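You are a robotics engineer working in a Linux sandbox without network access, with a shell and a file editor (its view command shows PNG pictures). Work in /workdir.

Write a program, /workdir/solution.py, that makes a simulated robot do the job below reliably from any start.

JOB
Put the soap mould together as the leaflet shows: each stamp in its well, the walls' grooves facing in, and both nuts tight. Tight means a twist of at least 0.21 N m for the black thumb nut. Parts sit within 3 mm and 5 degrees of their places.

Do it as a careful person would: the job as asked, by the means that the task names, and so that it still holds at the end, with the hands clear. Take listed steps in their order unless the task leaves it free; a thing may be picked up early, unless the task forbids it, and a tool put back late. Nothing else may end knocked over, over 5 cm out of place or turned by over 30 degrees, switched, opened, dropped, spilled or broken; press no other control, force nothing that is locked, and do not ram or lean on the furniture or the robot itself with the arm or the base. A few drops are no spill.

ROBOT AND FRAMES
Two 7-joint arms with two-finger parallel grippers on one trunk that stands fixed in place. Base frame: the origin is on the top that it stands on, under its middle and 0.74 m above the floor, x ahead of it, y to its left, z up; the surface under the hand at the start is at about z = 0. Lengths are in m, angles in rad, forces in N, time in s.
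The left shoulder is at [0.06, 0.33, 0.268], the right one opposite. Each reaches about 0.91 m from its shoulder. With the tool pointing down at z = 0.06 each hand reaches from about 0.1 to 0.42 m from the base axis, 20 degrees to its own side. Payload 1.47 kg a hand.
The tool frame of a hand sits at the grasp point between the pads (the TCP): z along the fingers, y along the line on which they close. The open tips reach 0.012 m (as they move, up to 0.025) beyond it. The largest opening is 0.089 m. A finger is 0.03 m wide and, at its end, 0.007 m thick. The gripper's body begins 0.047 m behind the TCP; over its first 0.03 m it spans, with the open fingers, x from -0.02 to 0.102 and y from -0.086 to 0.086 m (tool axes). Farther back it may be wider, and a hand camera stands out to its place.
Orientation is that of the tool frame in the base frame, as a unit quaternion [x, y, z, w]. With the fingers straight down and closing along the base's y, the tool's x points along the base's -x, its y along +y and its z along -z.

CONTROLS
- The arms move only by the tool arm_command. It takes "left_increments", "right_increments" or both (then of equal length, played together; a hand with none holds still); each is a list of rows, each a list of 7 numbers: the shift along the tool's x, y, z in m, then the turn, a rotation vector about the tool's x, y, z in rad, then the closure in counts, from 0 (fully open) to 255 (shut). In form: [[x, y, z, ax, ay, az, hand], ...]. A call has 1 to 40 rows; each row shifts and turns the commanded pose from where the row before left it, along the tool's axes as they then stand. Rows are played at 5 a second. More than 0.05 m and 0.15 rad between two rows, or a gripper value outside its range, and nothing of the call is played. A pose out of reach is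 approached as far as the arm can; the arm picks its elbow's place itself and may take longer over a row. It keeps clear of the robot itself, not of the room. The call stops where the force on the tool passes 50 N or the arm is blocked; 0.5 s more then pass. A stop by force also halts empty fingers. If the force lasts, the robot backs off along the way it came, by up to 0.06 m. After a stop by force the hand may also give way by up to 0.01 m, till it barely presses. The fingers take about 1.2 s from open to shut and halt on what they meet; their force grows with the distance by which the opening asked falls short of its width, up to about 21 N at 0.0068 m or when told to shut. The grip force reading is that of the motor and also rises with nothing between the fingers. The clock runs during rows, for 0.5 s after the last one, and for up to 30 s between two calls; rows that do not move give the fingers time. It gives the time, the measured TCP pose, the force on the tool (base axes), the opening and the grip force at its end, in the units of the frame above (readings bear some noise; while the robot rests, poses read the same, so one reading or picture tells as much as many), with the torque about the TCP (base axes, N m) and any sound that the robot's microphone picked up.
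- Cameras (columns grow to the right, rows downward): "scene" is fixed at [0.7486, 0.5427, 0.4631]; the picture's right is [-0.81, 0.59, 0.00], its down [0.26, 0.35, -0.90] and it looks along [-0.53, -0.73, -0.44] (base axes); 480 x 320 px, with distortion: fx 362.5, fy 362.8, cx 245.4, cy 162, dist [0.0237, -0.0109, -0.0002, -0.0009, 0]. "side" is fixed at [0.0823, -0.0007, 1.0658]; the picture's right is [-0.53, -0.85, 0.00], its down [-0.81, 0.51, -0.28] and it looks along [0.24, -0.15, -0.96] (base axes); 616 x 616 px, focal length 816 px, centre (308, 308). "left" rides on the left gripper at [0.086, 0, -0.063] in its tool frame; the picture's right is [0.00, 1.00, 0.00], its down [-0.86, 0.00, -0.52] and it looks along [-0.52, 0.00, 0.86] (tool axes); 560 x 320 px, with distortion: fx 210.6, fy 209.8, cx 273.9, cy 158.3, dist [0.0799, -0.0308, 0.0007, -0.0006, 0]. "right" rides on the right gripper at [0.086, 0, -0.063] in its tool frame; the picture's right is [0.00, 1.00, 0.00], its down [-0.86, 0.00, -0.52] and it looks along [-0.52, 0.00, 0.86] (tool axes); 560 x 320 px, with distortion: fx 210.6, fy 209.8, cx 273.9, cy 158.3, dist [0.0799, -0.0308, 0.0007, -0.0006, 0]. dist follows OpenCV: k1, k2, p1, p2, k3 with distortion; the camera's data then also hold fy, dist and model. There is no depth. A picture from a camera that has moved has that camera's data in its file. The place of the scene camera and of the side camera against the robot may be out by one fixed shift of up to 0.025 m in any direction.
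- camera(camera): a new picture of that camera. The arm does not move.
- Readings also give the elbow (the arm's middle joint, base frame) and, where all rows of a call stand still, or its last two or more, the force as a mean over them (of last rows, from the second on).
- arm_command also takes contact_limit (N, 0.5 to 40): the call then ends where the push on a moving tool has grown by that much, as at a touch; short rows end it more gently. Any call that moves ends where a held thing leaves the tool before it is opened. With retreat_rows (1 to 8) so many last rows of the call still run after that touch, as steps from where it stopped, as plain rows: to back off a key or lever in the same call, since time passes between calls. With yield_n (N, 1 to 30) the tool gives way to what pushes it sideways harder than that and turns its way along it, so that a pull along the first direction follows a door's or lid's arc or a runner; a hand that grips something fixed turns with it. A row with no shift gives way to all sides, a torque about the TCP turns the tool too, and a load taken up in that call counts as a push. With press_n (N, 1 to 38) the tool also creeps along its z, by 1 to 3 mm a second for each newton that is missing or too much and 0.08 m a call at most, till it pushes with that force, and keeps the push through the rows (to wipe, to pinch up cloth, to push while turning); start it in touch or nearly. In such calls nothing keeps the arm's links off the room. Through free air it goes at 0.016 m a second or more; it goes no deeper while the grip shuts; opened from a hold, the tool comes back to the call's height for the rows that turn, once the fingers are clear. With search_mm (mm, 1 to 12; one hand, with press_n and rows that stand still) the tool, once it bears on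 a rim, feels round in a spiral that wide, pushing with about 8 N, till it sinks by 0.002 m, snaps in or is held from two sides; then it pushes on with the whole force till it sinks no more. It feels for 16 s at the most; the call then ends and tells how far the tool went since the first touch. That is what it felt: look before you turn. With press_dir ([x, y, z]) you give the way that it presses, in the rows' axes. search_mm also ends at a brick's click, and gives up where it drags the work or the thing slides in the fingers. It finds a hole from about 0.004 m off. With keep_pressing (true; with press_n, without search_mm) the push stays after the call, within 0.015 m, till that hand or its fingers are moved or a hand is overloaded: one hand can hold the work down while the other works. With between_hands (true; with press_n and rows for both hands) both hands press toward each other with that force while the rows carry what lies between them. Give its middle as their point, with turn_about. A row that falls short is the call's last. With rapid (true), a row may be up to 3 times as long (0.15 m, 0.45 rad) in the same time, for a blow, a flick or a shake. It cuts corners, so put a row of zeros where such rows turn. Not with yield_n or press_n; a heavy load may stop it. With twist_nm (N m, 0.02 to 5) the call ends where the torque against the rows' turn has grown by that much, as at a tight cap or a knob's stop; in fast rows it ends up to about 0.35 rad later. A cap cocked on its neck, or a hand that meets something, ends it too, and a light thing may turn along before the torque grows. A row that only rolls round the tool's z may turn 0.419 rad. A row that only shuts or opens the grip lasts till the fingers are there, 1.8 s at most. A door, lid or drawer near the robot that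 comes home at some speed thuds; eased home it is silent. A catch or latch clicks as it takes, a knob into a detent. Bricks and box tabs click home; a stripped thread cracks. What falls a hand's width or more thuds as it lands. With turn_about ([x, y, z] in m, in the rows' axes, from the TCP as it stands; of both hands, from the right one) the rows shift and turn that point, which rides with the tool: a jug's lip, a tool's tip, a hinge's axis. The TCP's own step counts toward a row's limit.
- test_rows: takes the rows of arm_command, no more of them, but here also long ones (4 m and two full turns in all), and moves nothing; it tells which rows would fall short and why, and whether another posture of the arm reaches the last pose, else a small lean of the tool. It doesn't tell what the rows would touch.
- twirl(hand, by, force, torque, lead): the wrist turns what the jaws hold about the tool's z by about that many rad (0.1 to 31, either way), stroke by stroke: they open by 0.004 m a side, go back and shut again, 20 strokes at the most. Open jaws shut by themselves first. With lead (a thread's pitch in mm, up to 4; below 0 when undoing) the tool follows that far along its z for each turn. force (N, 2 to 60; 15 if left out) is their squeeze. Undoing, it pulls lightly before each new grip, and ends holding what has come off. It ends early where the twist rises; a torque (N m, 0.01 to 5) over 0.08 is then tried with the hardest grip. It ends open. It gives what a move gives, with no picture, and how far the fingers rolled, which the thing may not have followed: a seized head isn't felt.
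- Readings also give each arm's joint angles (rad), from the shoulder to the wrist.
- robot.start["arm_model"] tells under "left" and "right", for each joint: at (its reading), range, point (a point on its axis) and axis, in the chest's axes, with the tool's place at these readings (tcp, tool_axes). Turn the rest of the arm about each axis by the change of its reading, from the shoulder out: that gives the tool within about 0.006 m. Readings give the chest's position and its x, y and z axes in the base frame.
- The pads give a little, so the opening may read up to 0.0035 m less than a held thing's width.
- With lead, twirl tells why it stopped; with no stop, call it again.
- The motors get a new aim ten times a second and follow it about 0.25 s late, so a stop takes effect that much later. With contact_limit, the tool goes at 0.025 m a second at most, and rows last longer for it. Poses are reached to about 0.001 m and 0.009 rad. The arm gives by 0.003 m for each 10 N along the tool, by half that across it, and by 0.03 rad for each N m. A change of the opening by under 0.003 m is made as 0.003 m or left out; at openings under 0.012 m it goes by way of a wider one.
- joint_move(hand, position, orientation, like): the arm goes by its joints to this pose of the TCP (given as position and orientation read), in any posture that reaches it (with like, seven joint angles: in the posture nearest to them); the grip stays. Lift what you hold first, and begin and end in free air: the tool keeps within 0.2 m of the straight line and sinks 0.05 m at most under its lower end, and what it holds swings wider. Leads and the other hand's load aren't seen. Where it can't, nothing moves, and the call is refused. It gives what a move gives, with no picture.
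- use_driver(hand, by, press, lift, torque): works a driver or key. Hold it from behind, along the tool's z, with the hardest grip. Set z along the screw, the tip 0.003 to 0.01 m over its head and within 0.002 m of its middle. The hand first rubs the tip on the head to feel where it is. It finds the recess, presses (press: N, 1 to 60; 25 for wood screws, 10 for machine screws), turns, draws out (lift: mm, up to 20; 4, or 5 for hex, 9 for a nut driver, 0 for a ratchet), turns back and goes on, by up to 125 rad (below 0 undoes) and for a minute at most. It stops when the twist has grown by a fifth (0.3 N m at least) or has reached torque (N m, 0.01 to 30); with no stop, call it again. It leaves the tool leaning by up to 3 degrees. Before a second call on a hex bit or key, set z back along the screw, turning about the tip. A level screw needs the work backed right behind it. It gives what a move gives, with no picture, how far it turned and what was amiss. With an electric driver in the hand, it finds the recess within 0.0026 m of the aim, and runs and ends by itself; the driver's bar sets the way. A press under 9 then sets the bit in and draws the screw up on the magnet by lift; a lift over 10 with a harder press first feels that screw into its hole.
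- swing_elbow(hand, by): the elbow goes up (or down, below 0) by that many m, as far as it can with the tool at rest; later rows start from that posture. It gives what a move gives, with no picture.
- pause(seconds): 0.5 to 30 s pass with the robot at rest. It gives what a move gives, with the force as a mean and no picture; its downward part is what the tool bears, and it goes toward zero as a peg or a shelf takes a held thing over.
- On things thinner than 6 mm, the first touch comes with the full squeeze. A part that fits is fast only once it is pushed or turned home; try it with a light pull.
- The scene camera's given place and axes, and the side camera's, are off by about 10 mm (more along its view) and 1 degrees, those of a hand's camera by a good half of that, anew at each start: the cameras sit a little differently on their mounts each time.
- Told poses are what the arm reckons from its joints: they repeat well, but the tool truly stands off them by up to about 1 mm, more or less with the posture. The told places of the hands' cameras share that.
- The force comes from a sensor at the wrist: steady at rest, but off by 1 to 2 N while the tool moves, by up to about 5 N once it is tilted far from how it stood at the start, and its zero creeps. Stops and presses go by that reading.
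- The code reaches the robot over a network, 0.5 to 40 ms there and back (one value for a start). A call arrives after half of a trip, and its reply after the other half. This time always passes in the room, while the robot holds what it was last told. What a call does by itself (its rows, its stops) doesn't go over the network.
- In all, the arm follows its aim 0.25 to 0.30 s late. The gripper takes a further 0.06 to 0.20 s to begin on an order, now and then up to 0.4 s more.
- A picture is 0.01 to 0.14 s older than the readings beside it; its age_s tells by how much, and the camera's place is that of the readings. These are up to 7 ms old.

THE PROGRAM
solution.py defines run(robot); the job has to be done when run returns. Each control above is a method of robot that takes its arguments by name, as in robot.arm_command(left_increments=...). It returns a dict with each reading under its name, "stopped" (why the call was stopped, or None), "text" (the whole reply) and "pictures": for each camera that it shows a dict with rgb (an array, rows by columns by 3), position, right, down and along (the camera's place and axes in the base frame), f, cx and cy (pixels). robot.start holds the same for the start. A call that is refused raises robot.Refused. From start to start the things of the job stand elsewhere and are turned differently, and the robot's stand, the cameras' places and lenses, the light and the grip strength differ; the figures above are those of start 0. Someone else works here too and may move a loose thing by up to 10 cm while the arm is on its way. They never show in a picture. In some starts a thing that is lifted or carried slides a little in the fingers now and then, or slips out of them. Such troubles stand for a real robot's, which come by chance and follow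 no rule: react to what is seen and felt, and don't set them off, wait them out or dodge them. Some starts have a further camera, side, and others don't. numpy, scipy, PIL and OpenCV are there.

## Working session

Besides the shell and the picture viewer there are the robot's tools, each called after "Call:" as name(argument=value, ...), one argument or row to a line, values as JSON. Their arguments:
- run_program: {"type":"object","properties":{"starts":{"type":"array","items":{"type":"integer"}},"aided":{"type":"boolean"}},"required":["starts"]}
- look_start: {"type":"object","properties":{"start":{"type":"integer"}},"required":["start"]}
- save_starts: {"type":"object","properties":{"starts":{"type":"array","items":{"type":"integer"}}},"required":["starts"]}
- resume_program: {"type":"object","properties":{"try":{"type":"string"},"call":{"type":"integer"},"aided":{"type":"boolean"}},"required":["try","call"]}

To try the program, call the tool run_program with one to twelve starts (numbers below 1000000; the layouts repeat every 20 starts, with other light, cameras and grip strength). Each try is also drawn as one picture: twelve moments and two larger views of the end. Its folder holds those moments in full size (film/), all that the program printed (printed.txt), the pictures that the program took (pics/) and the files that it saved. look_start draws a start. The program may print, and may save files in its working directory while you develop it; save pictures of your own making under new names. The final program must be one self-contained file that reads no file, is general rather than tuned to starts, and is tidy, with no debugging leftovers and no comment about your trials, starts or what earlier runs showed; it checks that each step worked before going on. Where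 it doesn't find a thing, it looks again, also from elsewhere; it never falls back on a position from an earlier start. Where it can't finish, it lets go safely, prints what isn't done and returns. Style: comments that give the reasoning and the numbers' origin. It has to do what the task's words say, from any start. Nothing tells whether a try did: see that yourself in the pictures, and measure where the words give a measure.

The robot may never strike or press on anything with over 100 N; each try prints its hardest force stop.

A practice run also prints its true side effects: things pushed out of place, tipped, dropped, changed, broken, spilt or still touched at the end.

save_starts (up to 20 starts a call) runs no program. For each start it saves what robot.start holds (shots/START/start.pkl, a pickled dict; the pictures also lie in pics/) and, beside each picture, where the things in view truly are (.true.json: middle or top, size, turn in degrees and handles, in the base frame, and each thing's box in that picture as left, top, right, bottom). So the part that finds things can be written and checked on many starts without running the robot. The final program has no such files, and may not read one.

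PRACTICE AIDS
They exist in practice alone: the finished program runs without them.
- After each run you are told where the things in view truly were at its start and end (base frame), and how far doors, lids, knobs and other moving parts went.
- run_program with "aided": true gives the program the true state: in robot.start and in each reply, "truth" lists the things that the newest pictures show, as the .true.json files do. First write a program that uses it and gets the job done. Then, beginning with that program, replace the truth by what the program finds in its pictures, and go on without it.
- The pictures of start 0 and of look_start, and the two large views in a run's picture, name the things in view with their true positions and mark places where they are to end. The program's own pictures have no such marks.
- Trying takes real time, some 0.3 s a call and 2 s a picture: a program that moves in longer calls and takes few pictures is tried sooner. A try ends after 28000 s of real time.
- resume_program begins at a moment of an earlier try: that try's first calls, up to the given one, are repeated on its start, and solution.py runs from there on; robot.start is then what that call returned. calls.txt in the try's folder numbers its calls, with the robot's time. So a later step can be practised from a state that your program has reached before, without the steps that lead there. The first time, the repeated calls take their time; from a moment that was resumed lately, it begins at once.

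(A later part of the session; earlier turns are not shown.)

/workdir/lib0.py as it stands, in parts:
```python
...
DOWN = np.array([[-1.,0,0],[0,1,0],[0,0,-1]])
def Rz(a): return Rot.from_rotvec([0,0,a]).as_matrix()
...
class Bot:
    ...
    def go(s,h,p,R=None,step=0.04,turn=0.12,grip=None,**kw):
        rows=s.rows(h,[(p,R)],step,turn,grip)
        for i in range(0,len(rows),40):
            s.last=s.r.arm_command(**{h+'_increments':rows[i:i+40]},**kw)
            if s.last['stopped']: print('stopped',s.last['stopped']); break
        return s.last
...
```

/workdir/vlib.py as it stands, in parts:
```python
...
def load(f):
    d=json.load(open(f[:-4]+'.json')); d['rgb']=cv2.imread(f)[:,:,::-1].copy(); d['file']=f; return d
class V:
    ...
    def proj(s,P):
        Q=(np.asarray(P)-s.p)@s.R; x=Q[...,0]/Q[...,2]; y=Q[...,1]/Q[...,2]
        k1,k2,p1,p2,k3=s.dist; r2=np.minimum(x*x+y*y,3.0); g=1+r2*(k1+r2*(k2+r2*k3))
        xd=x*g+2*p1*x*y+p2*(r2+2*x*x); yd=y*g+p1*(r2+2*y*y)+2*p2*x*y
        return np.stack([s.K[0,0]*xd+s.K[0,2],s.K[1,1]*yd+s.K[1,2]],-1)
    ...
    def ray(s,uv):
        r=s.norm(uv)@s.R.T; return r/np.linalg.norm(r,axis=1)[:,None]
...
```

View /workdir/v/a.png

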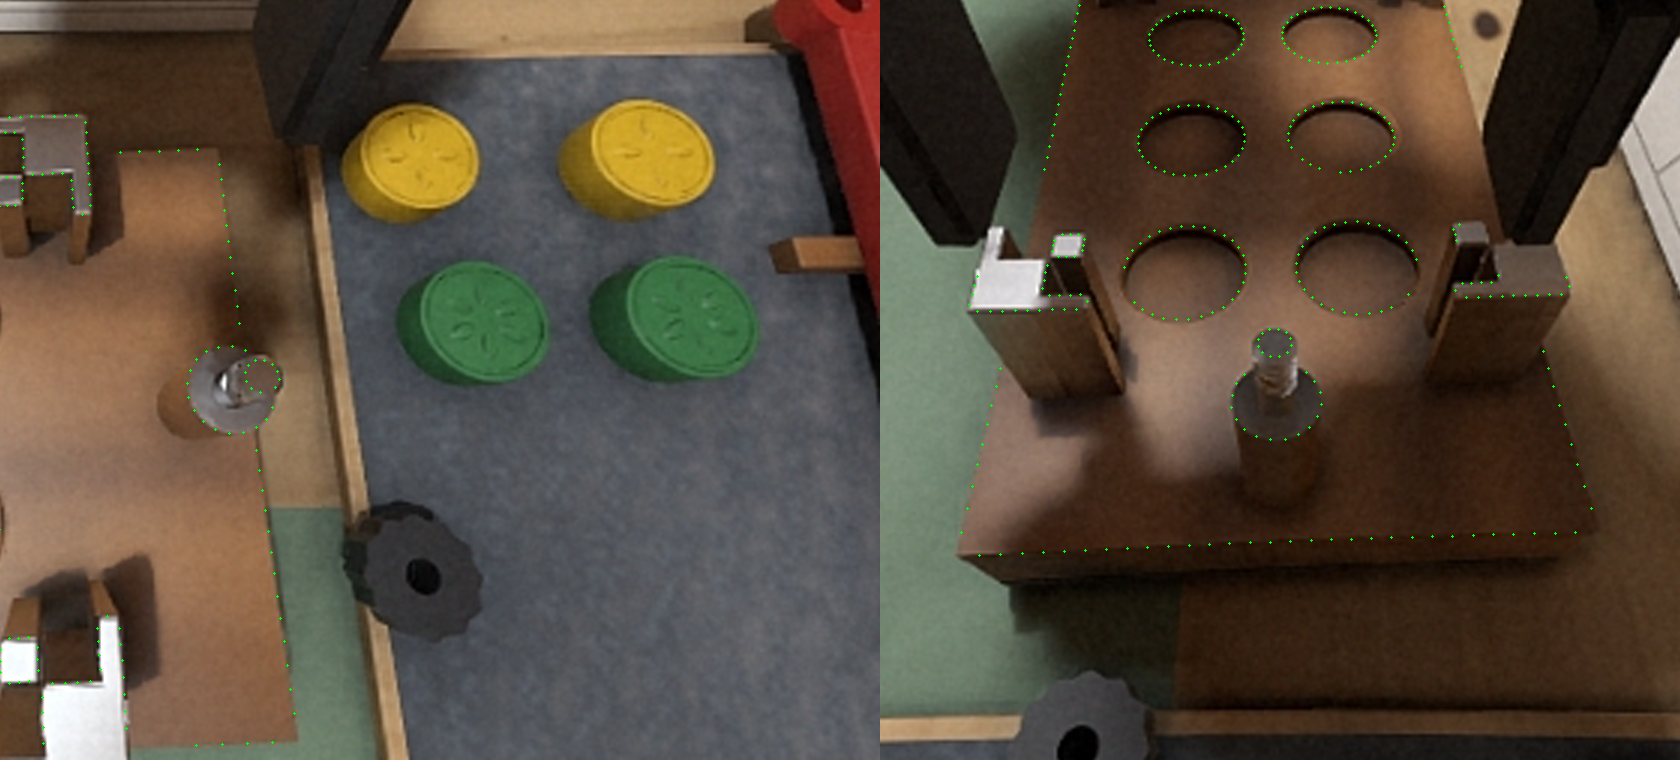

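```bash
cd /workdir; cat > he.py <<'E'
from vlib import *
import pickle
g,D,cals=pickle.load(open('geo0.pkl','rb'))
def res(x):
    Rb=Rot.from_rotvec(x[9:12]).as_matrix()@Rot.from_rotvec([0,0,np.radians(-88)]).as_matrix(); pb=x[6:9]; out=[]
    for p0,R0,pc,Rc in D:
        p=p0+R0@x[:3]; R=R0@Rot.from_rotvec(x[3:6]).as_matrix()
        # where the base's middle is, by this view
        Rbv=R@Rc.T; pbv=p-Rbv@pc
        out.append(np.r_[(pbv-pb)*1000,Rot.from_matrix(Rbv@Rb.T).as_rotvec()*100])
    return np.array(out)
x=np.r_[np.zeros(6),0.367,-0.155,0.03,0,0,0]
r=least_squares(lambda x:res(x).ravel(),x,loss='soft_l1',f_scale=0.3,x_scale=0.001); x=r.x
print(np.round(x[:3]*1000,2),np.degrees(x[3:6]).round(3),x[6:9].round(4),np.degrees(x[9:]).round(3))
np.set_printoptions(suppress=True,linewidth=150)
for (p0,R0,pc,Rc),e in zip(D,res(x)): print(p0.round(3),round(np.degrees(np.arctan2(R0[1,0],R0[0,0]))-90)%360,e[:3].round(2),np.degrees(e[3:]/100).round(2))
E
python3 he.py
```

```text
[-6.39 -0.29 -8.69] [ 0.29  -0.174  0.201] [ 0.3667 -0.1553  0.0311] [-0.011  0.038  0.16 ]
[ 0.263 -0.155  0.202] 0 [-0.31 -0.03  0.57] [-0.02  0.09 -0.01]
[ 0.328 -0.155  0.226] 0 [0.21 0.13 0.18] [0.01 0.05 0.05]
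[ 0.277 -0.245  0.196] 0 [ 0.2  -0.33  0.14] [ 0.1  -0.12  0.1 ]
[ 0.36  -0.243  0.195] 0 [-0.02  0.26 -0.69] [ 0.11  0.04 -0.03]
[ 0.276 -0.065  0.195] 0 [-0.1   0.37  0.18] [-0.07 -0.04 -0.12]
[ 0.378 -0.066  0.196] 0 [ 0.25  0.21 -0.31] [-0.08 -0.07 -0.01]
[ 0.283 -0.219  0.222] 356 [-0.61  0.3  -0.82] [ 0.11  0.09 -0.01]
[ 0.285 -0.091  0.225] 4 [-0.16 -0.07  0.29] [-0.18  0.08 -0.12]
[ 0.293 -0.228  0.201] 45 [ 0.69  0.12 -0.42] [ 0.05 -0.22  0.21]
[ 0.339 -0.182  0.226] 45 [-0.18  0.23  0.33] [-0.03  0.06  0.  ]
[ 0.366 -0.259  0.201] 90 [ 0.47 -0.02  0.18] [ 0.12 -0.04  0.02]
[ 0.365 -0.194  0.227] 90 [-0.26  0.12  0.1 ] [0.02 0.08 0.1 ]
[ 0.368 -0.345  0.174] 90 [ 0.28 -0.26 -0.42] [-0.04  0.07 -0.08]
[ 0.366 -0.105  0.175] 90 [ 0.48 -0.06  0.84] [ 0.16 -0.09  0.03]
[ 0.44  -0.228  0.201] 135 [ 0.72 -0.44  0.33] [-0.11 -0.05 -0.11]
[ 0.393 -0.182  0.227] 135 [-0.31 -0.08  0.13] [-0.04  0.01  0.03]
[ 0.47  -0.155  0.2  ] 180 [ 0.26  0.09 -0.15] [ 0.   -0.01  0.04]
[ 0.405 -0.155  0.227] 180 [0.28 0.1  0.29] [-0.05 -0.08  0.05]
[ 0.354 -0.246  0.195] 180 [-0.66 -1.41 -0.75] [-0.16  0.16 -0.07]
[ 0.456 -0.244  0.194] 180 [ 1.63 -0.13  0.16] [-0.04 -0.16 -0.25]
[ 0.356 -0.064  0.195] 180 [-0.15  0.68 -0.43] [0.01 0.04 0.08]
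[ 0.456 -0.066  0.195] 180 [-0.21  0.45 -0.33] [-0.03  0.07  0.1 ]
[ 0.448 -0.09   0.224] 176 [-0.67 -0.47  0.16] [-0.11  0.11  0.05]
[ 0.447 -0.22   0.224] 183 [ 0.31 -0.08  0.05] [ 0.06 -0.07  0.05]
[ 0.439 -0.082  0.202] 225 [-0.15  0.01 -0.08] [-0.    0.11  0.04]
[ 0.394 -0.128  0.228] 225 [-0.14 -0.33  0.06] [-0.04  0.05  0.03]
[ 0.366 -0.052  0.201] 270 [0.08 0.23 0.03] [ 0.03 -0.02 -0.02]
[ 0.367 -0.116  0.226] 270 [-0.79  0.27 -1.4 ] [ 0.01  0.08 -0.03]
[ 0.366 -0.206  0.176] 270 [ 0.09 -0.32 -0.04] [-0.16 -0.06  0.05]
[0.366 0.035 0.174] 270 [-0.06 -0.09 -0.39] [ 0.11  0.04 -0.  ]
[ 0.496 -0.156  0.245] 180 [-0.11 -0.43  0.04] [-0.03 -0.02  0.07]
[ 0.366 -0.284  0.245] 90 [ 0.66 -0.22  0.72] [ 0.06 -0.08 -0.1 ]
[ 0.395 -0.385  0.215] 90 [0.34 0.01 0.34] [ 0.06 -0.04 -0.02]
[ 0.371 -0.399  0.207] 90 [-0.24  0.15 -0.71] [ 0.05 -0.03 -0.03]
[ 0.239 -0.357  0.193] 90 [-0.23  0.48 -1.01] [ 0.14 -0.1  -0.03]
[ 0.238 -0.155  0.244] 0 [-0.13 -0.32  0.22] [-0.04  0.02 -0.13]
```

```bash
cd /workdir; cat > solution.py <<'E'
import sys, os, time
sys.path.insert(0,'/workdir')
from lib0 import *
def run(robot):
    b=Bot(robot)
    b.go('right',[0.25,-0.55,0.35],DOWN)
    def show(tag,r):
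        R=Rot.from_quat(r['left_orientation']).as_matrix()
        print(tag,r['t'],r['left_position'],(Rot.from_matrix(R@R0.T).as_rotvec()*1000).round(0),r['left_ft_force'],r['left_opening'],r['stopped'])
    R0=Rz(np.pi/2)@DOWN
    show('go',b.go('left',[0.2,-0.05,0.15],R0))
    def cmd(rows,**kw):
        b.last=robot.arm_command(left_increments=rows,**kw); return b.last
    show('pause',robot.pause(seconds=0.5)); show('pause',robot.pause(seconds=0.5));show('pause',robot.pause(seconds=2))
    for i in range(2): show('zero',cmd([[0,0,0,0,0,0,0]]))
    for i in range(5): show('x+.2',cmd([[0.0002,0,0,0,0,0,0]]))
    for i in range(5): show('x-.2',cmd([[-0.0002,0,0,0,0,0,0]]))
    for i in range(4): show('y+.3',cmd([[0,0.0003,0,0,0,0,0]]))
    for i in range(4): show('y-.3',cmd([[0,-0.0003,0,0,0,0,0]]))
    for i in range(4): show('rz+2',cmd([[0,0,0,0,0,0.002,0]]))
    for i in range(4): show('rz-2',cmd([[0,0,0,0,0,-0.002,0]]))
    for i in range(2):
        show('z+20',cmd([[0,0,0.005,0,0,0,0]]*4))
    for i in range(2):
        show('z-20',cmd([[0,0,-0.005,0,0,0,0]]*4))
    show('shut',cmd([[0,0,0,0,0,0,225]]))
    show('down',cmd([[0,0,0.038,0,0,0,225]]*3))
    show('touch',cmd([[0,0,0.001,0,0,0,225]]*20,contact_limit=2)); print(b.last['text'])
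    show('zero',cmd([[0,0,0,0,0,0,225]]))
    show('up',cmd([[0,0,-0.005,0,0,0,225]]))
    show('touch',cmd([[0,0,0.005,0,0,0,225]]*4,contact_limit=4))
    show('zero',cmd([[0,0,0,0,0,0,225]]))
    for i in range(5): show('up.5',cmd([[0,0,-0.0005,0,0,0,225]]))
    show('up',cmd([[0,0,-0.005,0,0,0,225]]))
    for g in (150,100,0):
        show('grip',cmd([[0,0,0,0,0,0,g]]))
        show('touch',cmd([[0,0,0.001,0,0,0,g]]*25,contact_limit=2))
        show('up',cmd([[0,0,-0.004,0,0,0,g]]))
    show('up',cmd([[0,0,-0.04,0,0,0,0]]*3))
    r=robot.test_rows(left_increments=[[0,0.8,0,0,0,0,0]]); print(r['text'], {k:v for k,v in r.items() if k!='text'})
    r=robot.test_rows(left_increments=[[0,0.01,0,0,0,1,0]]); print(r['text'])
    r=robot.test_rows(left_increments=[[0,0.01,0,0,0,3,0]]); print(r['text'])
E
```

```text
(no output)
```

Call:
run_program(
  starts=[0],
)

```text
start 0: the program ran to its end; ended at 67 s after 63 calls; force stops 0; side effects: none; picture: runs/005_start0/film.png
truly, at the start (base frame, m): soap mould base middle [0.367, -0.155, 0.047], turned -88.0 degrees; long wall middle [0.239, 0.149, 0.028], turned 90.0 degrees; short wall middle [0.395, 0.213, 0.028], turned 90.0 degrees; cross divider middle [0.447, 0.215, 0.028], turned -90.0 degrees; long wall middle [0.291, 0.149, 0.028], turned 90.0 degrees; short wall middle [0.395, 0.085, 0.028], turned 90.0 degrees; cross divider middle [0.447, 0.081, 0.028], turned -90.0 degrees; long divider middle [0.343, 0.149, 0.028], turned -90.0 degrees; lavender stamp middle [0.222, -0.318, 0.007], turned -157.0 degrees; lavender stamp middle [0.233, -0.383, 0.015], turned -149.0 degrees; pine stamp middle [0.398, -0.376, 0.015], turned 177.0 degrees; pine stamp middle [0.399, -0.434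, 0.015], turned -176.0 degrees; honey stamp middle [0.451, -0.366, 0.015], turned -90.0 degrees; honey stamp middle [0.451, -0.436, 0.015], turned -90.0 degrees; clamp bar middle [0.37, -0.499, 0.022], turned -4.0 degrees; black thumb nut middle [0.335, -0.578, 0.009], turned 124.0 degrees
truly, at the end (base frame, m): soap mould base middle [0.367, -0.155, 0.047], turned -88.0 degrees; long wall middle [0.239, 0.149, 0.028], turned 90.0 degrees; short wall middle [0.395, 0.213, 0.028], turned 90.0 degrees; cross divider middle [0.447, 0.215, 0.028], turned -90.0 degrees; long wall middle [0.291, 0.149, 0.028], turned 90.0 degrees; short wall middle [0.395, 0.085, 0.028], turned 90.0 degrees; cross divider middle [0.447, 0.081, 0.028], turned -90.0 degrees; long divider middle [0.343, 0.149, 0.028], turned -90.0 degrees; lavender stamp middle [0.222, -0.318, 0.007], turned -157.0 degrees; lavender stamp middle [0.233, -0.383, 0.015], turned -149.0 degrees; pine stamp middle [0.398, -0.376, 0.015], turned 177.0 degrees; pine stamp middle [0.399, -0.434, 0.015], turned -176.0 degrees; honey stamp middle [0.451, -0.366, 0.015], turned -90.0 degrees; honey stamp middle [0.451, -0.436, 0.015], turned -90.0 degrees; clamp bar middle [0.37, -0.499, 0.022], turned -4.0 degrees; black thumb nut middle [0.335, -0.578, 0.009], turned 124.0 degrees
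w 3 (left hand): the force on the tool changed by as much as was asked; the commanded pose now lies on the row's line, as far along as the tool got
zero 45.8 [0.1998, -0.05, 0.0246] [ 1. -1.  0.] [-0.2, -0.3, 0.3] 0.0101 None
up.5 46.5 [0.1998, -0.0499, 0.0246] [ 1. -1.  3.] [0.0, -0.2, 0.4] 0.0101 None
up.5 47.3 [0.1997, -0.0498, 0.0257] [ 1. -1.  3.] [0.0, 0.0, -0.1] 0.0101 None
up.5 48.1 [0.1997, -0.0499, 0.0257] [ 1. -1.  3.] [0.0, 0.1, -0.1] 0.0101 None
up.5 48.8 [0.1997, -0.0498, 0.0267] [ 1. -1.  3.] [-0.1, 0.3, -0.1] 0.0101 None
up.5 49.6 [0.1997, -0.0498, 0.0267] [ 1. -1.  3.] [-0.2, 0.0, -0.2] 0.0101 None
up 50.3 [0.1997, -0.0498, 0.0317] [ 1. -1.  0.] [0.1, 0.4, 0.0] 0.0101 None
grip 51.5 [0.1997, -0.0499, 0.0326] [ 3. -0.  0.] [-0.1, 0.1, -0.1] 0.0367 None
touch 54.0 [0.2004, -0.0501, 0.0242] [ 3. -0.  3.] [0.0, 0.0, 0.2] 0.0367 stopped in row 10 (left hand): the force on the tool changed by as much as was asked; the commanded pose now lies on the row's line, as far along as the tool got
up 54.8 [0.2004, -0.0499, 0.0282] [ 3. -0.  3.] [0.0, 0.3, 0.1] 0.0367 None
grip 56.2 [0.2004, -0.0499, 0.0282] [ 1. -1.  3.] [0.2, 0.3, 0.0] 0.0538 None
touch 58.4 [0.2004, -0.05, 0.0219] [ 3. -0.  3.] [0.1, 0.2, 0.3] 0.0538 stopped in row 9 (left hand): the force on the tool changed by as much as was asked; the commanded pose now lies on the row's line, as far along as the tool got
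up 59.2 [0.2006, -0.0501, 0.0261] [ 1. -1.  3.] [-0.1, -0.1, -0.3] 0.0538 None
grip 60.8 [0.2006, -0.0501, 0.026] [ 1. -1.  3.] [0.2, 0.2, 0.0] 0.0889 None
touch 64.5 [0.2002, -0.0502, 0.012] [ 3. -0.  3.] [0.2, 0.0, 0.5] 0.0889 stopped in row 16 (left hand): the force on the tool changed by as much as was asked; the commanded pose now lies on the row's line, as far along as the tool got
up 65.2 [0.2, -0.0501, 0.016] [-0. -3.  3.] [0.0, 0.5, -0.2] 0.0889 None
up 66.5 [0.2004, -0.0499, 0.1363] [-0. -3.  3.] [0.1, 0.1, -0.1] 0.0889 None
left hand would fall short: row 1 (row 1: the arm would meet the robot's body; short by 0.606 m and 0.0 rad; no clear posture reaches the last pose from here; it does with the tool turned by [-0.367, 0.367, 0.0] rad about the base axes) {'stopped': None, 'left hand would fall short': "row 1 (row 1: the arm would meet the robot's body; short by 0.606 m and 0.0 rad; no clear posture reaches the last pose from here; it does with the tool turned by [-0.367, 0.367, 0.0] rad about the base axes)", 'pictures': {}}
every row is in reach
every row is in reach
```

```bash
cd /workdir; head -52 runs/005_start0/printed.txt
```

```text
go 4.7 [0.2, -0.0494, 0.1508] [ 4. -7.  0.] [-0.1, 0.0, 0.2] 0.0889 None
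pause 5.7 [0.2001, -0.0495, 0.1498] [ 3. -6. -3.] [-0.2, 0.3, -0.1] 0.0889 None
pause 6.8 [0.2002, -0.0495, 0.1498] [ 3. -6. -3.] [-0.2, 0.1, 0.0] 0.0889 None
pause 9.3 [0.2002, -0.0495, 0.1498] [ 3. -6. -3.] [0.0, 0.1, 0.2] 0.0889 None
zero 10.0 [0.2002, -0.0495, 0.1498] [ 3. -6. -3.] [0.1, -0.1, 0.1] 0.0889 None
zero 10.8 [0.2002, -0.0495, 0.1498] [ 3. -6. -3.] [0.1, -0.1, 0.1] 0.0889 None
x+.2 11.6 [0.2002, -0.0495, 0.1498] [ 3. -6. -3.] [-0.2, -0.1, 0.2] 0.0889 None
x+.2 12.3 [0.1995, -0.0505, 0.1498] [ 3. -6. -3.] [0.0, 0.1, -0.1] 0.0889 None
x+.2 13.1 [0.1996, -0.0504, 0.1498] [ 3. -6. -3.] [-0.2, 0.1, 0.0] 0.0889 None
x+.2 13.8 [0.1996, -0.0504, 0.1498] [ 3. -6. -3.] [-0.1, 0.3, -0.2] 0.0889 None
x+.2 14.6 [0.1996, -0.0504, 0.1498] [ 3. -6. -3.] [-0.2, -0.1, -0.1] 0.0889 None
x-.2 15.3 [0.1996, -0.0504, 0.1498] [ 3. -6. -3.] [0.0, 0.0, 0.1] 0.0889 None
x-.2 16.1 [0.1996, -0.0504, 0.1498] [ 3. -6. -3.] [0.1, 0.1, -0.1] 0.0889 None
x-.2 16.9 [0.1996, -0.0504, 0.1498] [ 3. -6. -3.] [-0.2, 0.1, -0.2] 0.0889 None
x-.2 17.6 [0.1996, -0.0504, 0.1498] [ 3. -6. -3.] [0.0, 0.1, 0.0] 0.0889 None
x-.2 18.4 [0.2004, -0.0496, 0.1496] [ 3. -6. -3.] [0.3, 0.0, -0.3] 0.0889 None
y+.3 19.2 [0.2004, -0.0497, 0.1497] [ 3. -6. -3.] [0.0, 0.1, -0.3] 0.0889 None
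y+.3 19.9 [0.1988, -0.0499, 0.1498] [ 3. -6. -3.] [-0.2, 0.2, -0.2] 0.0889 None
y+.3 20.7 [0.1989, -0.0499, 0.1498] [ 3. -6. -3.] [0.0, 0.1, -0.1] 0.0889 None
y+.3 21.4 [0.1989, -0.0499, 0.1498] [ 3. -6. -3.] [-0.1, 0.2, -0.1] 0.0889 None
y-.3 22.2 [0.1989, -0.0499, 0.1498] [ 3. -6. -3.] [0.2, 0.0, -0.4] 0.0889 None
y-.3 23.0 [0.1989, -0.0499, 0.1498] [ 3. -6. -3.] [0.2, 0.1, -0.2] 0.0889 None
y-.3 23.7 [0.1989, -0.0499, 0.1498] [ 3. -6. -3.] [0.0, -0.1, -0.1] 0.0889 None
y-.3 24.5 [0.2005, -0.0496, 0.1494] [ 3. -6. -3.] [0.0, 0.1, -0.1] 0.0889 None
rz+2 25.2 [0.2004, -0.0496, 0.1494] [ 3. -6. -3.] [0.1, -0.2, 0.1] 0.0889 None
rz+2 26.0 [0.2004, -0.0496, 0.1494] [ 3. -6. -3.] [0.2, 0.0, -0.1] 0.0889 None
rz+2 26.8 [0.2004, -0.0496, 0.1494] [ 3. -6. -3.] [0.0, 0.0, 0.1] 0.0889 None
rz+2 27.5 [0.2004, -0.0496, 0.1494] [  3.  -6. -11.] [0.2, 0.2, 0.1] 0.0889 None
rz-2 28.3 [0.2004, -0.0496, 0.1494] [  3.  -6. -11.] [0.1, -0.3, 0.1] 0.0889 None
rz-2 29.1 [0.2004, -0.0496, 0.1494] [ 3. -6. -3.] [-0.1, -0.1, 0.1] 0.0889 None
rz-2 29.8 [0.2004, -0.0496, 0.1493] [ 3. -6. -3.] [-0.2, -0.1, 0.0] 0.0889 None
rz-2 30.6 [0.2004, -0.0496, 0.1493] [ 3. -6. -3.] [0.1, -0.1, 0.1] 0.0889 None
z+20 31.9 [0.1998, -0.0495, 0.1303] [ 3. -6. -3.] [0.2, 0.1, -0.2] 0.0889 None
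z+20 33.3 [0.1998, -0.0494, 0.1099] [ 3. -6. -3.] [0.1, 0.2, 0.0] 0.0889 None
z-20 34.7 [0.2004, -0.05, 0.1305] [ 1. -4. -3.] [-0.1, 0.2, 0.0] 0.0889 None
z-20 36.0 [0.2004, -0.0502, 0.1506] [ 1. -4. -3.] [-0.1, 0.1, 0.0] 0.0889 None
shut 38.0 [0.2004, -0.0501, 0.1504] [ 1. -4. -3.] [-0.1, -0.1, -0.3] 0.0101 None
down 39.1 [0.2, -0.0494, 0.0361] [ 4. -1.  0.] [0.1, 1.0, 0.2] 0.0101 None
touch 42.4 [0.2004, -0.0499, 0.0251] [ 1. -1.  3.] [0.1, -0.2, 0.2] 0.0101 stopped in row 14 (left hand): the force on the tool changed by as much as was asked; the commanded pose now lies on the row's line, as far along as the tool got
t: 42.4
left_position: [0.2004, -0.0499, 0.0251]
left_orientation: [0.708, -0.706, 0.0, -0.001]
left_ft_force: [0.1, -0.2, 0.2]
left_wrist_torque: [0.0, 0.02, 0.01]
left_opening: 0.0101
left_finger_force: 0.0
left_joint angles: [0.88, 0.209, 0.319, 2.485, -0.15, 0.463, -0.243]
left_elbow: [0.1171, 0.2352, 0.5439]
right_position: [0.2499, -0.5498, 0.3496]
right_orientation: [0.0, 1.0, 0.0, 0.0]
right_ft_force: [0.2, 0.1, 0.2]
right_wrist_torque: [-0.02, 0.04, 0.01]
```

```bash
cd /workdir
cat > solution.py <<'E'
import sys, os, time
sys.path.insert(0,'/workdir')
from lib0 import *
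def run(robot):
    b=Bot(robot); log=[]
    b.go('right',[0.25,-0.55,0.35],DOWN)
    R0=Rz(np.pi/2)@DOWN
    b.go('left',[0.35,-0.05,0.15],R0)
    def cmd(tag,rows,**kw):
        r=robot.arm_command(left_increments=rows,**kw)
        log.append((tag,rows,r['left_position'],r['left_orientation'],r['left_joint angles']))
    cmd('z',[[0]*7]*3)
    for ax,st in ((0,0.0002),(1,0.0002),(2,0.0002),(5,0.002),(3,0.002)):
        for sg,n in ((1,24),(-1,24)):
            for i in range(n):
                row=[0]*7; row[ax]=sg*st; cmd(ax,[row,[0]*7])
    pickle.dump(log,open('log.pkl','wb'))
E
```

```text
(no output)
```

Call:
run_program(
  starts=[0],
)

```text
start 0: the program ran to its end; ended at 237 s after 243 calls; force stops 0; side effects: none; picture: runs/006_start0/film.png
truly, at the start (base frame, m): soap mould base middle [0.367, -0.155, 0.047], turned -88.0 degrees; long wall middle [0.239, 0.149, 0.028], turned 90.0 degrees; short wall middle [0.395, 0.213, 0.028], turned 90.0 degrees; cross divider middle [0.447, 0.215, 0.028], turned -90.0 degrees; long wall middle [0.291, 0.149, 0.028], turned 90.0 degrees; short wall middle [0.395, 0.085, 0.028], turned 90.0 degrees; cross divider middle [0.447, 0.081, 0.028], turned -90.0 degrees; long divider middle [0.343, 0.149, 0.028], turned -90.0 degrees; lavender stamp middle [0.222, -0.318, 0.007], turned -157.0 degrees; lavender stamp middle [0.233, -0.383, 0.015], turned -149.0 degrees; pine stamp middle [0.398, -0.376, 0.015], turned 177.0 degrees; pine stamp middle [0.399, -0.434, 0.015], turned -176.0 degrees; honey stamp middle [0.451, -0.366, 0.015], turned -90.0 degrees; honey stamp middle [0.451, -0.436, 0.015], turned -90.0 degrees; clamp bar middle [0.37, -0.499, 0.022], turned -4.0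 degrees; black thumb nut middle [0.335, -0.578, 0.009], turned 124.0 degrees
truly, at the end (base frame, m): soap mould base middle [0.367, -0.155, 0.047], turned -88.0 degrees; long wall middle [0.239, 0.149, 0.028], turned 90.0 degrees; short wall middle [0.395, 0.213, 0.028], turned 90.0 degrees; cross divider middle [0.447, 0.215, 0.028], turned -90.0 degrees; long wall middle [0.291, 0.149, 0.028], turned 90.0 degrees; short wall middle [0.395, 0.085, 0.028], turned 90.0 degrees; cross divider middle [0.447, 0.081, 0.028], turned -90.0 degrees; long divider middle [0.343, 0.149, 0.028], turned -90.0 degrees; lavender stamp middle [0.222, -0.318, 0.007], turned -157.0 degrees; lavender stamp middle [0.233, -0.383, 0.015], turned -149.0 degrees; pine stamp middle [0.398, -0.376, 0.015], turned 177.0 degrees; pine stamp middle [0.399, -0.434, 0.015], turned -176.0 degrees; honey stamp middle [0.451, -0.366, 0.015], turned -90.0 degrees; honey stamp middle [0.451, -0.436, 0.015], turned -90.0 degrees; clamp bar middle [0.37, -0.499, 0.022], turned -4.0 degrees; black thumb nut middle [0.335, -0.578, 0.009], turned 124.0 degrees
```

```bash
cd /workdir; python3 -c "
import matplotlib; print(matplotlib.__version__)"; cat > an.py <<'E'
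import pickle,numpy as np,sys
from scipy.spatial.transform import Rotation as Rot
log=pickle.load(open(sys.argv[1]+'/log.pkl','rb'))
np.set_printoptions(suppress=True,linewidth=200)
c=np.zeros(6); p0=np.array(log[0][2]); R0=Rot.from_quat(log[0][3]).as_matrix(); q0=np.array(log[0][4]); prev=None
for tag,rows,p,o,q in log:
    c+=np.array(rows)[:,:6].sum(0)
    d=np.r_[R0.T@(p-p0),Rot.from_matrix(R0.T@Rot.from_quat(o).as_matrix()).as_rotvec()]*1000
    if prev is None or abs(d-prev)[:3].max()>0.25 or abs(d-prev)[3:].max()>2.5:
        print(tag,(c*1000).round(1)[tag if tag!='z' else 0],d[:3].round(1),d[3:].round(0),((q-q0)*1000).round(0)); prev=d
E
python3 an.py runs/006_start0
```

```text
z 0.0 [0. 0. 0.] [0. 0. 0.] [0. 0. 0. 0. 0. 0. 0.]
0 0.8 [1.1 0.8 0.2] [0. 0. 0.] [ 2.  2.  2. -2. -2.  0.  2.]
0 1.0 [ 1.3 -0.3  0.2] [0. 0. 0.] [ 2.  6.  0. -5. -2.  0.  2.]
0 2.0 [2.3 0.6 0.2] [0. 0. 0.] [ 2.  6.  2. -5. -2.  0.  5.]
0 2.8 [ 2.7 -0.3  0.1] [0. 0. 0.] [  2.   9.   2. -10.  -2.   2.   4.]
0 3.4 [3.6 0.3 0.2] [0. 0. 0.] [  3.  11.   2. -10.  -2.   2.   7.]
0 4.4 [4.9 0.  0.4] [0. 0. 0.] [  3.  14.   3. -16.  -4.   2.   9.]
0 4.0 [3.4 0.2 0.4] [0. 0. 0.] [  3.   9.   3. -10.  -2.   2.   7.]
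0 2.8 [ 2.6 -0.6  0.5] [0. 0. 0.] [ 2.  9.  2. -9. -2.  0.  4.]
0 2.0 [2.2 0.5 0.6] [0. 0. 0.] [ 2.  6.  2. -5. -2.  0.  5.]
0 1.6 [ 1.4 -0.1  0.4] [0. 0. 0.] [ 0.  6.  2. -3. -2.  0.  2.]
0 0.4 [-0.1  0.3  0.5] [0. 0. 0.] [ 0.  2.  2.  2. -2. -2.  0.]
1 1.0 [0.2 1.2 0.3] [0. 0. 0.] [ 0.  0.  3.  4. -2. -2.  4.]
1 2.0 [-0.3  2.1  0.5] [0. 0. 0.] [ 0. -3.  3.  7.  0. -4.  4.]
1 2.6 [0.5 2.7 0.4] [0. 0. 0.] [ 2. -1.  3.  5. -2. -2.  5.]
1 3.2 [-0.1  3.5  0.4] [0. 0. 0.] [ 2. -5.  3.  9.  0. -4.  5.]
1 4.4 [0.  4.9 0.6] [0. 0. 0.] [ 3. -7.  5. 12.  0. -4.  9.]
1 4.0 [-0.1  3.5  0.5] [0. 0. 0.] [ 2. -5.  5.  9.  0. -4.  5.]
1 2.8 [0.5 2.7 0.8] [0. 0. 0.] [ 2. -1.  5.  5. -2. -4.  5.]
1 2.0 [-0.4  2.  -0.4] [0. 0. 0.] [ 0. -5.  3.  5.  0.  0.  4.]
1 1.6 [ 0.3  1.4 -0.3] [0. 0. 0.] [ 0. -1.  3.  2. -2.  0.  4.]
1 0.4 [-0.  -0.  -0.2] [0. 0. 0.] [-2.  0.  2.  0. -2.  0.  0.]
2 0.4 [0.  0.  0.5] [0. 0. 0.] [-2.  2.  3.  2. -2. -2.  0.]
2 1.4 [ 0.  -0.3  1.8] [0. 0. 0.] [-2.  4.  3.  2. -2. -5.  2.]
2 2.4 [0.  0.  2.9] [0. 0. 0.] [-2.  6.  3.  4. -2. -9.  2.]
2 3.4 [0.  0.  4.2] [0. 0. 0.] [ -2.   7.   3.   5.  -2. -11.   2.]
2 4.4 [0.  0.  4.9] [0. 0. 0.] [ -2.   9.   3.   7.  -2. -14.   2.]
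2 4.2 [0.  0.  3.7] [0. 0. 0.] [ -4.   7.   3.   5.  -2. -11.   2.]
2 3.2 [0.1 0.2 2.9] [0. 0. 0.] [-4.  6.  3.  4. -2. -9.  2.]
2 2.2 [-0.1  0.3  1.8] [0. 0. 0.] [-4.  4.  3.  2. -2. -5.  2.]
2 1.2 [0.1 0.3 1. ] [0. 0. 0.] [-4.  2.  3.  2. -2. -4.  2.]
2 0.4 [-0.   0.2 -0. ] [0. 0. 0.] [-4.  0.  3.  0. -2.  0.  2.]
5 8.0 [0.  0.2 0.2] [0. 0. 8.] [-4.  0.  5.  0. -2.  0. -7.]
5 16.0 [0.  0.3 0.2] [ 0.  0. 17.] [ -5.   0.   5.   0.  -2.  -2. -15.]
5 26.0 [0.  0.3 0.3] [ 0.  0. 25.] [ -5.   0.   5.   0.  -2.  -2. -24.]
5 34.0 [0.  0.3 0.3] [ 0.  0. 34.] [ -5.   2.   7.   0.  -2.  -2. -33.]
5 44.0 [0.  0.3 0.4] [ 2.  1. 44.] [ -7.   2.   7.   0.  -2.  -2. -42.]
5 38.0 [0.  0.3 0.4] [ 1.  1. 34.] [ -5.   2.   7.   0.  -2.  -2. -33.]
5 30.0 [0.  0.3 0.5] [ 0.  0. 25.] [ -5.   2.   7.   0.  -2.  -2. -24.]
5 20.0 [0.  0.4 0.5] [ 0.  0. 17.] [ -5.   2.   7.   2.  -2.  -2. -15.]
5 12.0 [0.1 0.4 0.4] [1. 1. 8.] [-5.  2.  5.  2. -2. -2. -7.]
5 2.0 [0.1 0.4 0.4] [0. 0. 0.] [-5.  2.  5.  2. -2. -2.  2.]
3 6.0 [ 0.4 -0.  -0.1] [ 7.  7. -0.] [ -4.  -3.   5.   7.  -6. -12.   4.]
3 16.0 [ 0.4  0.3 -0.1] [18.  4. -0.] [  0.  -7.   7.  14. -20. -19.  18.]
3 18.0 [ 0.4  0.2 -0.1] [18.  4.  3.] [  0.  -7.   7.  14. -20. -19.  18.]
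3 26.0 [ 0.4  0.2 -0.1] [18.  4. -0.] [  0.  -7.   7.  14. -20. -19.  18.]
3 28.0 [ 0.4  0.5 -0. ] [31.  3.  3.] [  3. -10.   7.  21. -34. -28.  32.]
3 40.0 [-0.4 -0.1  0. ] [40.  8.  3.] [  3. -17.   7.  31. -37. -40.  32.]
3 46.0 [ 0.2  0.4 -0. ] [44.  1.  3.] [  7. -15.   7.  28. -48. -37.  44.]
3 40.0 [0.  0.2 0.1] [38.  7.  3.] [  3. -17.   7.  30. -37. -40.  33.]
3 34.0 [ 0.1  0.1 -0. ] [31.  3. -0.] [  2. -12.   7.  21. -34. -28.  30.]
3 32.0 [0.  0.2 0.1] [31.  3.  3.] [  2. -12.   7.  21. -34. -28.  30.]
3 24.0 [0.1 0.  0.1] [18.  4.  3.] [ -2.  -7.   7.  16. -18. -21.  16.]
3 12.0 [0.1 0.  0.2] [13. -1.  3.] [ -4.  -1.   7.   5. -16.  -9.  12.]
3 8.0 [ 0.1 -0.1  0.1] [7. 7. 3.] [ -5.  -3.   7.   9.  -4. -14.   2.]
3 0.0 [ 0.  -0.3  0.4] [0. 0. 1.] [-7.  2.  7.  0. -2. -2.  0.]Traceback (most recent call last):
  File "<string>", line 2, in <module>
    import matplotlib; print(matplotlib.__version__)
    ^^^^^^^^^^^^^^^^^
ModuleNotFoundError: No module named 'matplotlib'
```

```bash
cd /workdir
python3 -c "
import pickle,numpy as np
for s in range(20):
    d=pickle.load(open(f'shots/{s}/start.pkl','rb'))
    print(s,d['left_position'],d['left_joint angles'],d['right_position'],d['right_joint angles'],np.round(d['arm_model']['left']['axis'][0]),np.round(d['arm_model']['right']['axis'][0]),d['left']['f'],d['right']['f'], d['left']['dist'][:2],d['chest position'], d['left_orientation'],d['right_orientation'])
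" | sed 's/0\.0,/0,/g' | cut -c1-290 | awk 'NR<=8 || NR%3==0'
cat > tri.py <<'E'
from vlib import *
c=np.r_[np.array([-6.39,-0.29,-8.69])/1000,np.radians([0.29,-0.174,0.201])]
def tri(obs):
    A=np.zeros((3,3));b=np.zeros(3)
    for v,uv in obs:
        r=v.ray([uv])[0]; M=np.eye(3)-np.outer(r,r); A+=M; b+=M@v.p
    p=np.linalg.solve(A,b); return p.round(4),[np.round(v.proj(p)-uv,1) for v,uv in obs]
if __name__=='__main__':
    # leaflet plane from matched features
    fs=sorted(glob.glob('runs/003_start0/pics/*left.png'))[1:7]; vs=[V(load(f),c) for f in fs]
    sift=cv2.SIFT_create(); P=[]
    for v in vs: v.k,v.des=sift.detectAndCompute(cv2.cvtColor(v.rgb,cv2.COLOR_RGB2GRAY),None)
    for a in vs:
        for b in vs:
            if a is b: continue
            for m,n in cv2.BFMatcher().knnMatch(a.des,b.des,2):
                if m.distance<0.6*n.distance:
                    p,e=tri([(a,np.array(a.k[m.queryIdx].pt)),(b,np.array(b.k[m.trainIdx].pt))])
                    if abs(np.array(e)).max()<0.6 and 0.02<p[2]<0.4 and 0.5<p[0]<0.8: P.append(p)
    P=np.array(P); r=least_squares(lambda x:P[:,0]-x[0]-x[1]*P[:,2]-x[2]*P[:,1],[0.5,0.8,0],loss='cauchy',f_scale=0.002); print(len(P),r.x,P.min(0),P.max(0))
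    v=V(load('runs/004_start0/pics/088_left.png'),c)
    x=r.x; n=np.array([1,-x[2],-x[1]])
    for uv in ((559-163,319-223),(559-483,319-222)):
        d=v.ray([uv])[0]; print(v.p+d*(x[0]-n@v.p)/(n@d))
    v=V(load('shots/0/pics/000_scene.png'))
    for uv in ((42,76),(120,150)):
        d=v.ray([uv])[0]; print(v.p+d*(x[0]-n@v.p)/(n@d))
    v=V(load('shots/0/pics/000_side.png'))
    for uv in ((0,110),(118,290),(372,150),(335,0)):
        d=v.ray([uv])[0]; print(v.p+d*(x[0]-n@v.p)/(n@d))
E
python3 tri.py
```

```text
930 [ 5.09049287e-01  5.75339533e-01 -4.14220391e-04] [ 0.5104 -0.4638  0.0202] [0.7796 0.0454 0.2395]
[0.51083561 0.05410228 0.00314376]
[ 0.51106116 -0.36376357  0.00323494]
[1.22293773 4.46183291 1.24402476]
[1.05403676 1.66212993 0.94844163]
[0.65654287 0.04394103 0.25639083]
[ 0.505752    0.0429986  -0.00570008]
[ 0.50132776 -0.3727586  -0.01368919]
[ 0.61948433 -0.37632727  0.19167666]Traceback (most recent call last):
  File "<string>", line 5, in <module>
    print(s,d['left_position'],d['left_joint angles'],d['right_position'],d['right_joint angles'],np.round(d['arm_model']['left']['axis'][0]),np.round(d['arm_model']['right']['axis'][0]),d['left']['f'],d['right']['f'], d['left']['dist'][:2],d['chest position'], d['left_orientation'],d['right_orientation'])
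                                                                                                                                                                                           ~^^^^^^^^
KeyError: 'left'
```

```bash
cd /workdir; python3 -c "
import pickle,numpy as np
np.set_printoptions(suppress=True,linewidth=200)
for s in range(20):
    d=pickle.load(open(f'shots/{s}/start.pkl','rb')); P=d['pictures']
    print(s,np.round(d['left_position'],2),np.round(d['left_joint angles'],1),np.round(d['right_position'],2),np.round(d['right_joint angles'],1),int(round(d['arm_model']['left']['axis'][0][2])),int(round(d['arm_model']['right']['axis'][0][2])),P['left']['f'],P['right']['f'],P['left']['dist'][0],P['left']['rgb'].shape[:2],np.round(np.array(P['left']['position'])-d['left_position'],3))
" | sed 's/  */ /g'
```

```text
0 [ 0.46 -0.07 0.23] [ 0.7 0.3 0.1 1.6 -0. 1.2 -2.3] [ 0.38 -0.46 0.35] [-1.1 -0.5 0.5 2.1 0.2 1.5 2.5] -1 1 210.6 210.6 0.0799 (320, 560) [-0.087 -0. 0.063]
1 [0.46 0.04 0.23] [ 0.5 0.1 0.2 1.9 -0. 1.1 -2.5] [ 0.42 -0.48 0.3 ] [-1.2 -0.4 0.6 2.1 0.2 1.3 2.5] -1 1 210.6 210.6 0.0799 (320, 560) [-0.086 0.001 0.063]
2 [0.51 0.05 0.35] [ 0.2 0.2 0.4 1.5 -0.1 1.5 -2.5] [ 0.39 -0.4 0.36] [-1. -0.6 0.6 2.1 0.3 1.5 2.6] -1 1 210.6 210.6 0.0799 (320, 560) [-0.087 -0.001 0.063]
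3 [0.36 0.16 0.34] [ 0.9 -0.5 -0.3 2.2 -0.2 1.4 -2.5] [ 0.42 -0.2 0.27] [ 1.4 -0.5 -0.9 2.2 -0.4 1.3 -2.4] -1 1 210.6 210.6 0.0799 (320, 560) [-0.087 -0.001 0.063]
4 [0.53 0.08 0.35] [ 0.2 0.2 0.4 1.5 -0.1 1.5 -2.6] [ 0.44 -0.37 0.27] [-1. -0.5 0.7 2.2 0.3 1.3 2.7] -1 1 210.6 210.6 0.0799 (320, 560) [-0.086 0. 0.063]
5 [0.44 0.14 0.28] [ 0.9 -0.2 -0.4 2.1 -0.1 1.3 -2.6] [ 0.38 -0.27 0.36] [ 1.3 -0.8 -0.7 2.1 -0.5 1.7 -2.4] -1 1 210.6 210.6 0.0799 (320, 560) [-0.087 0. 0.063]
6 [0.37 0.12 0.36] [ 1.1 -0.4 -0.4 2. -0.1 1.5 -2.4] [ 0.34 -0.19 0.36] [ 1. -0.6 -0.4 2.2 -0.2 1.6 -2.4] -1 1 210.6 210.6 0.0799 (320, 560) [-0.086 -0.001 0.063]
7 [0.38 0.09 0.35] [ 0.8 -0.3 -0.2 2. -0. 1.4 -2.5] [ 0.38 -0.27 0.34] [ 1.3 -0.8 -0.7 2.2 -0.5 1.6 -2.4] -1 1 210.6 210.6 0.0799 (320, 560) [-0.085 -0. 0.063]
8 [0.36 0.15 0.36] [ 1.1 -0.5 -0.4 2.1 -0.2 1.5 -2.4] [ 0.42 -0.2 0.31] [ 1.4 -0.6 -0.8 2.1 -0.4 1.4 -2.4] -1 1 210.6 210.6 0.0799 (320, 560) [-0.086 0. 0.063]
9 [0.45 0.12 0.27] [ 0.7 -0.1 -0.2 2. -0. 1.2 -2.6] [ 0.4 -0.24 0.28] [ 1.3 -0.7 -0.8 2.3 -0.5 1.4 -2.4] -1 1 210.6 210.6 0.0799 (320, 560) [-0.087 0. 0.063]
10 [0.38 0.11 0.35] [ 0.9 -0.3 -0.2 2. -0.1 1.5 -2.5] [ 0.41 -0.21 0.28] [ 1.4 -0.6 -0.8 2.2 -0.4 1.3 -2.4] -1 1 210.6 210.6 0.0799 (320, 560) [-0.086 0.001 0.063]
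11 [0.46 0.01 0.33] [ 0.5 0.1 0.1 1.6 -0. 1.4 -2.5] [ 0.45 -0.37 0.26] [-1. -0.4 0.8 2.2 0.3 1.2 2.8] -1 1 210.6 210.6 0.0799 (320, 560) [-0.086 -0.001 0.063]
12 [0.45 0.11 0.27] [ 0.5 -0.1 0. 2. 0. 1.2 -2.6] [ 0.38 -0.26 0.32] [ 1.3 -0.8 -0.7 2.2 -0.5 1.5 -2.4] -1 1 210.6 210.6 0.0799 (320, 560) [-0.086 0.001 0.062]
13 [0.45 0.1 0.28] [ 0.5 -0.1 0.1 2. 0. 1.3 -2.6] [ 0.44 -0.26 0.33] [ 1.6 -0.8 -1. 2. -0.6 1.6 -2.4] -1 1 210.6 210.6 0.0799 (320, 560) [-0.086 -0.001 0.063]
14 [0.51 0.02 0.34] [ 0.3 0.3 0.4 1.4 -0.1 1.5 -2.5] [ 0.4 -0.42 0.28] [-1.1 -0.6 0.7 2.3 0.3 1.3 2.6] -1 1 210.6 210.6 0.0799 (320, 560) [-0.086 -0. 0.063]
15 [0.38 0.07 0.34] [ 0.8 -0.2 -0.1 1.9 -0. 1.4 -2.4] [ 0.41 -0.21 0.3 ] [ 1.4 -0.6 -0.8 2.2 -0.4 1.4 -2.4] -1 1 210.6 210.6 0.0799 (320, 560) [-0.085 -0.001 0.063]
16 [0.46 0.07 0.23] [ 0.5 0. 0.1 2. -0. 1.1 -2.6] [ 0.42 -0.33 0.3 ] [ 1.1 -0.7 -0.8 2.2 -0.5 1.4 -2.7] -1 1 210.6 210.6 0.0799 (320, 560) [-0.086 -0. 0.063]
17 [ 0.39 -0.03 0.3 ] [ 0.7 0. 0.1 1.8 -0. 1.3 -2.3] [ 0.39 -0.36 0.33] [-1. -0.7 0.6 2.2 0.4 1.5 2.7] -1 1 210.6 210.6 0.0799 (320, 560) [-0.086 0.001 0.063]
18 [0.39 0.07 0.35] [ 0.8 -0.2 -0.1 1.9 -0. 1.4 -2.4] [ 0.43 -0.28 0.32] [ 1.5 -0.8 -0.9 2.1 -0.6 1.6 -2.4] -1 1 210.6 210.6 0.0799 (320, 560) [-0.086 -0.001 0.063]
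19 [0.53 0.08 0.35] [ 0.2 0.2 0.4 1.4 -0.1 1.5 -2.6] [ 0.4 -0.45 0.34] [-1.1 -0.5 0.6 2.1 0.3 1.5 2.6] -1 1 210.6 210.6 0.0799 (320, 560) [-0.086 -0.001 0.063]
```

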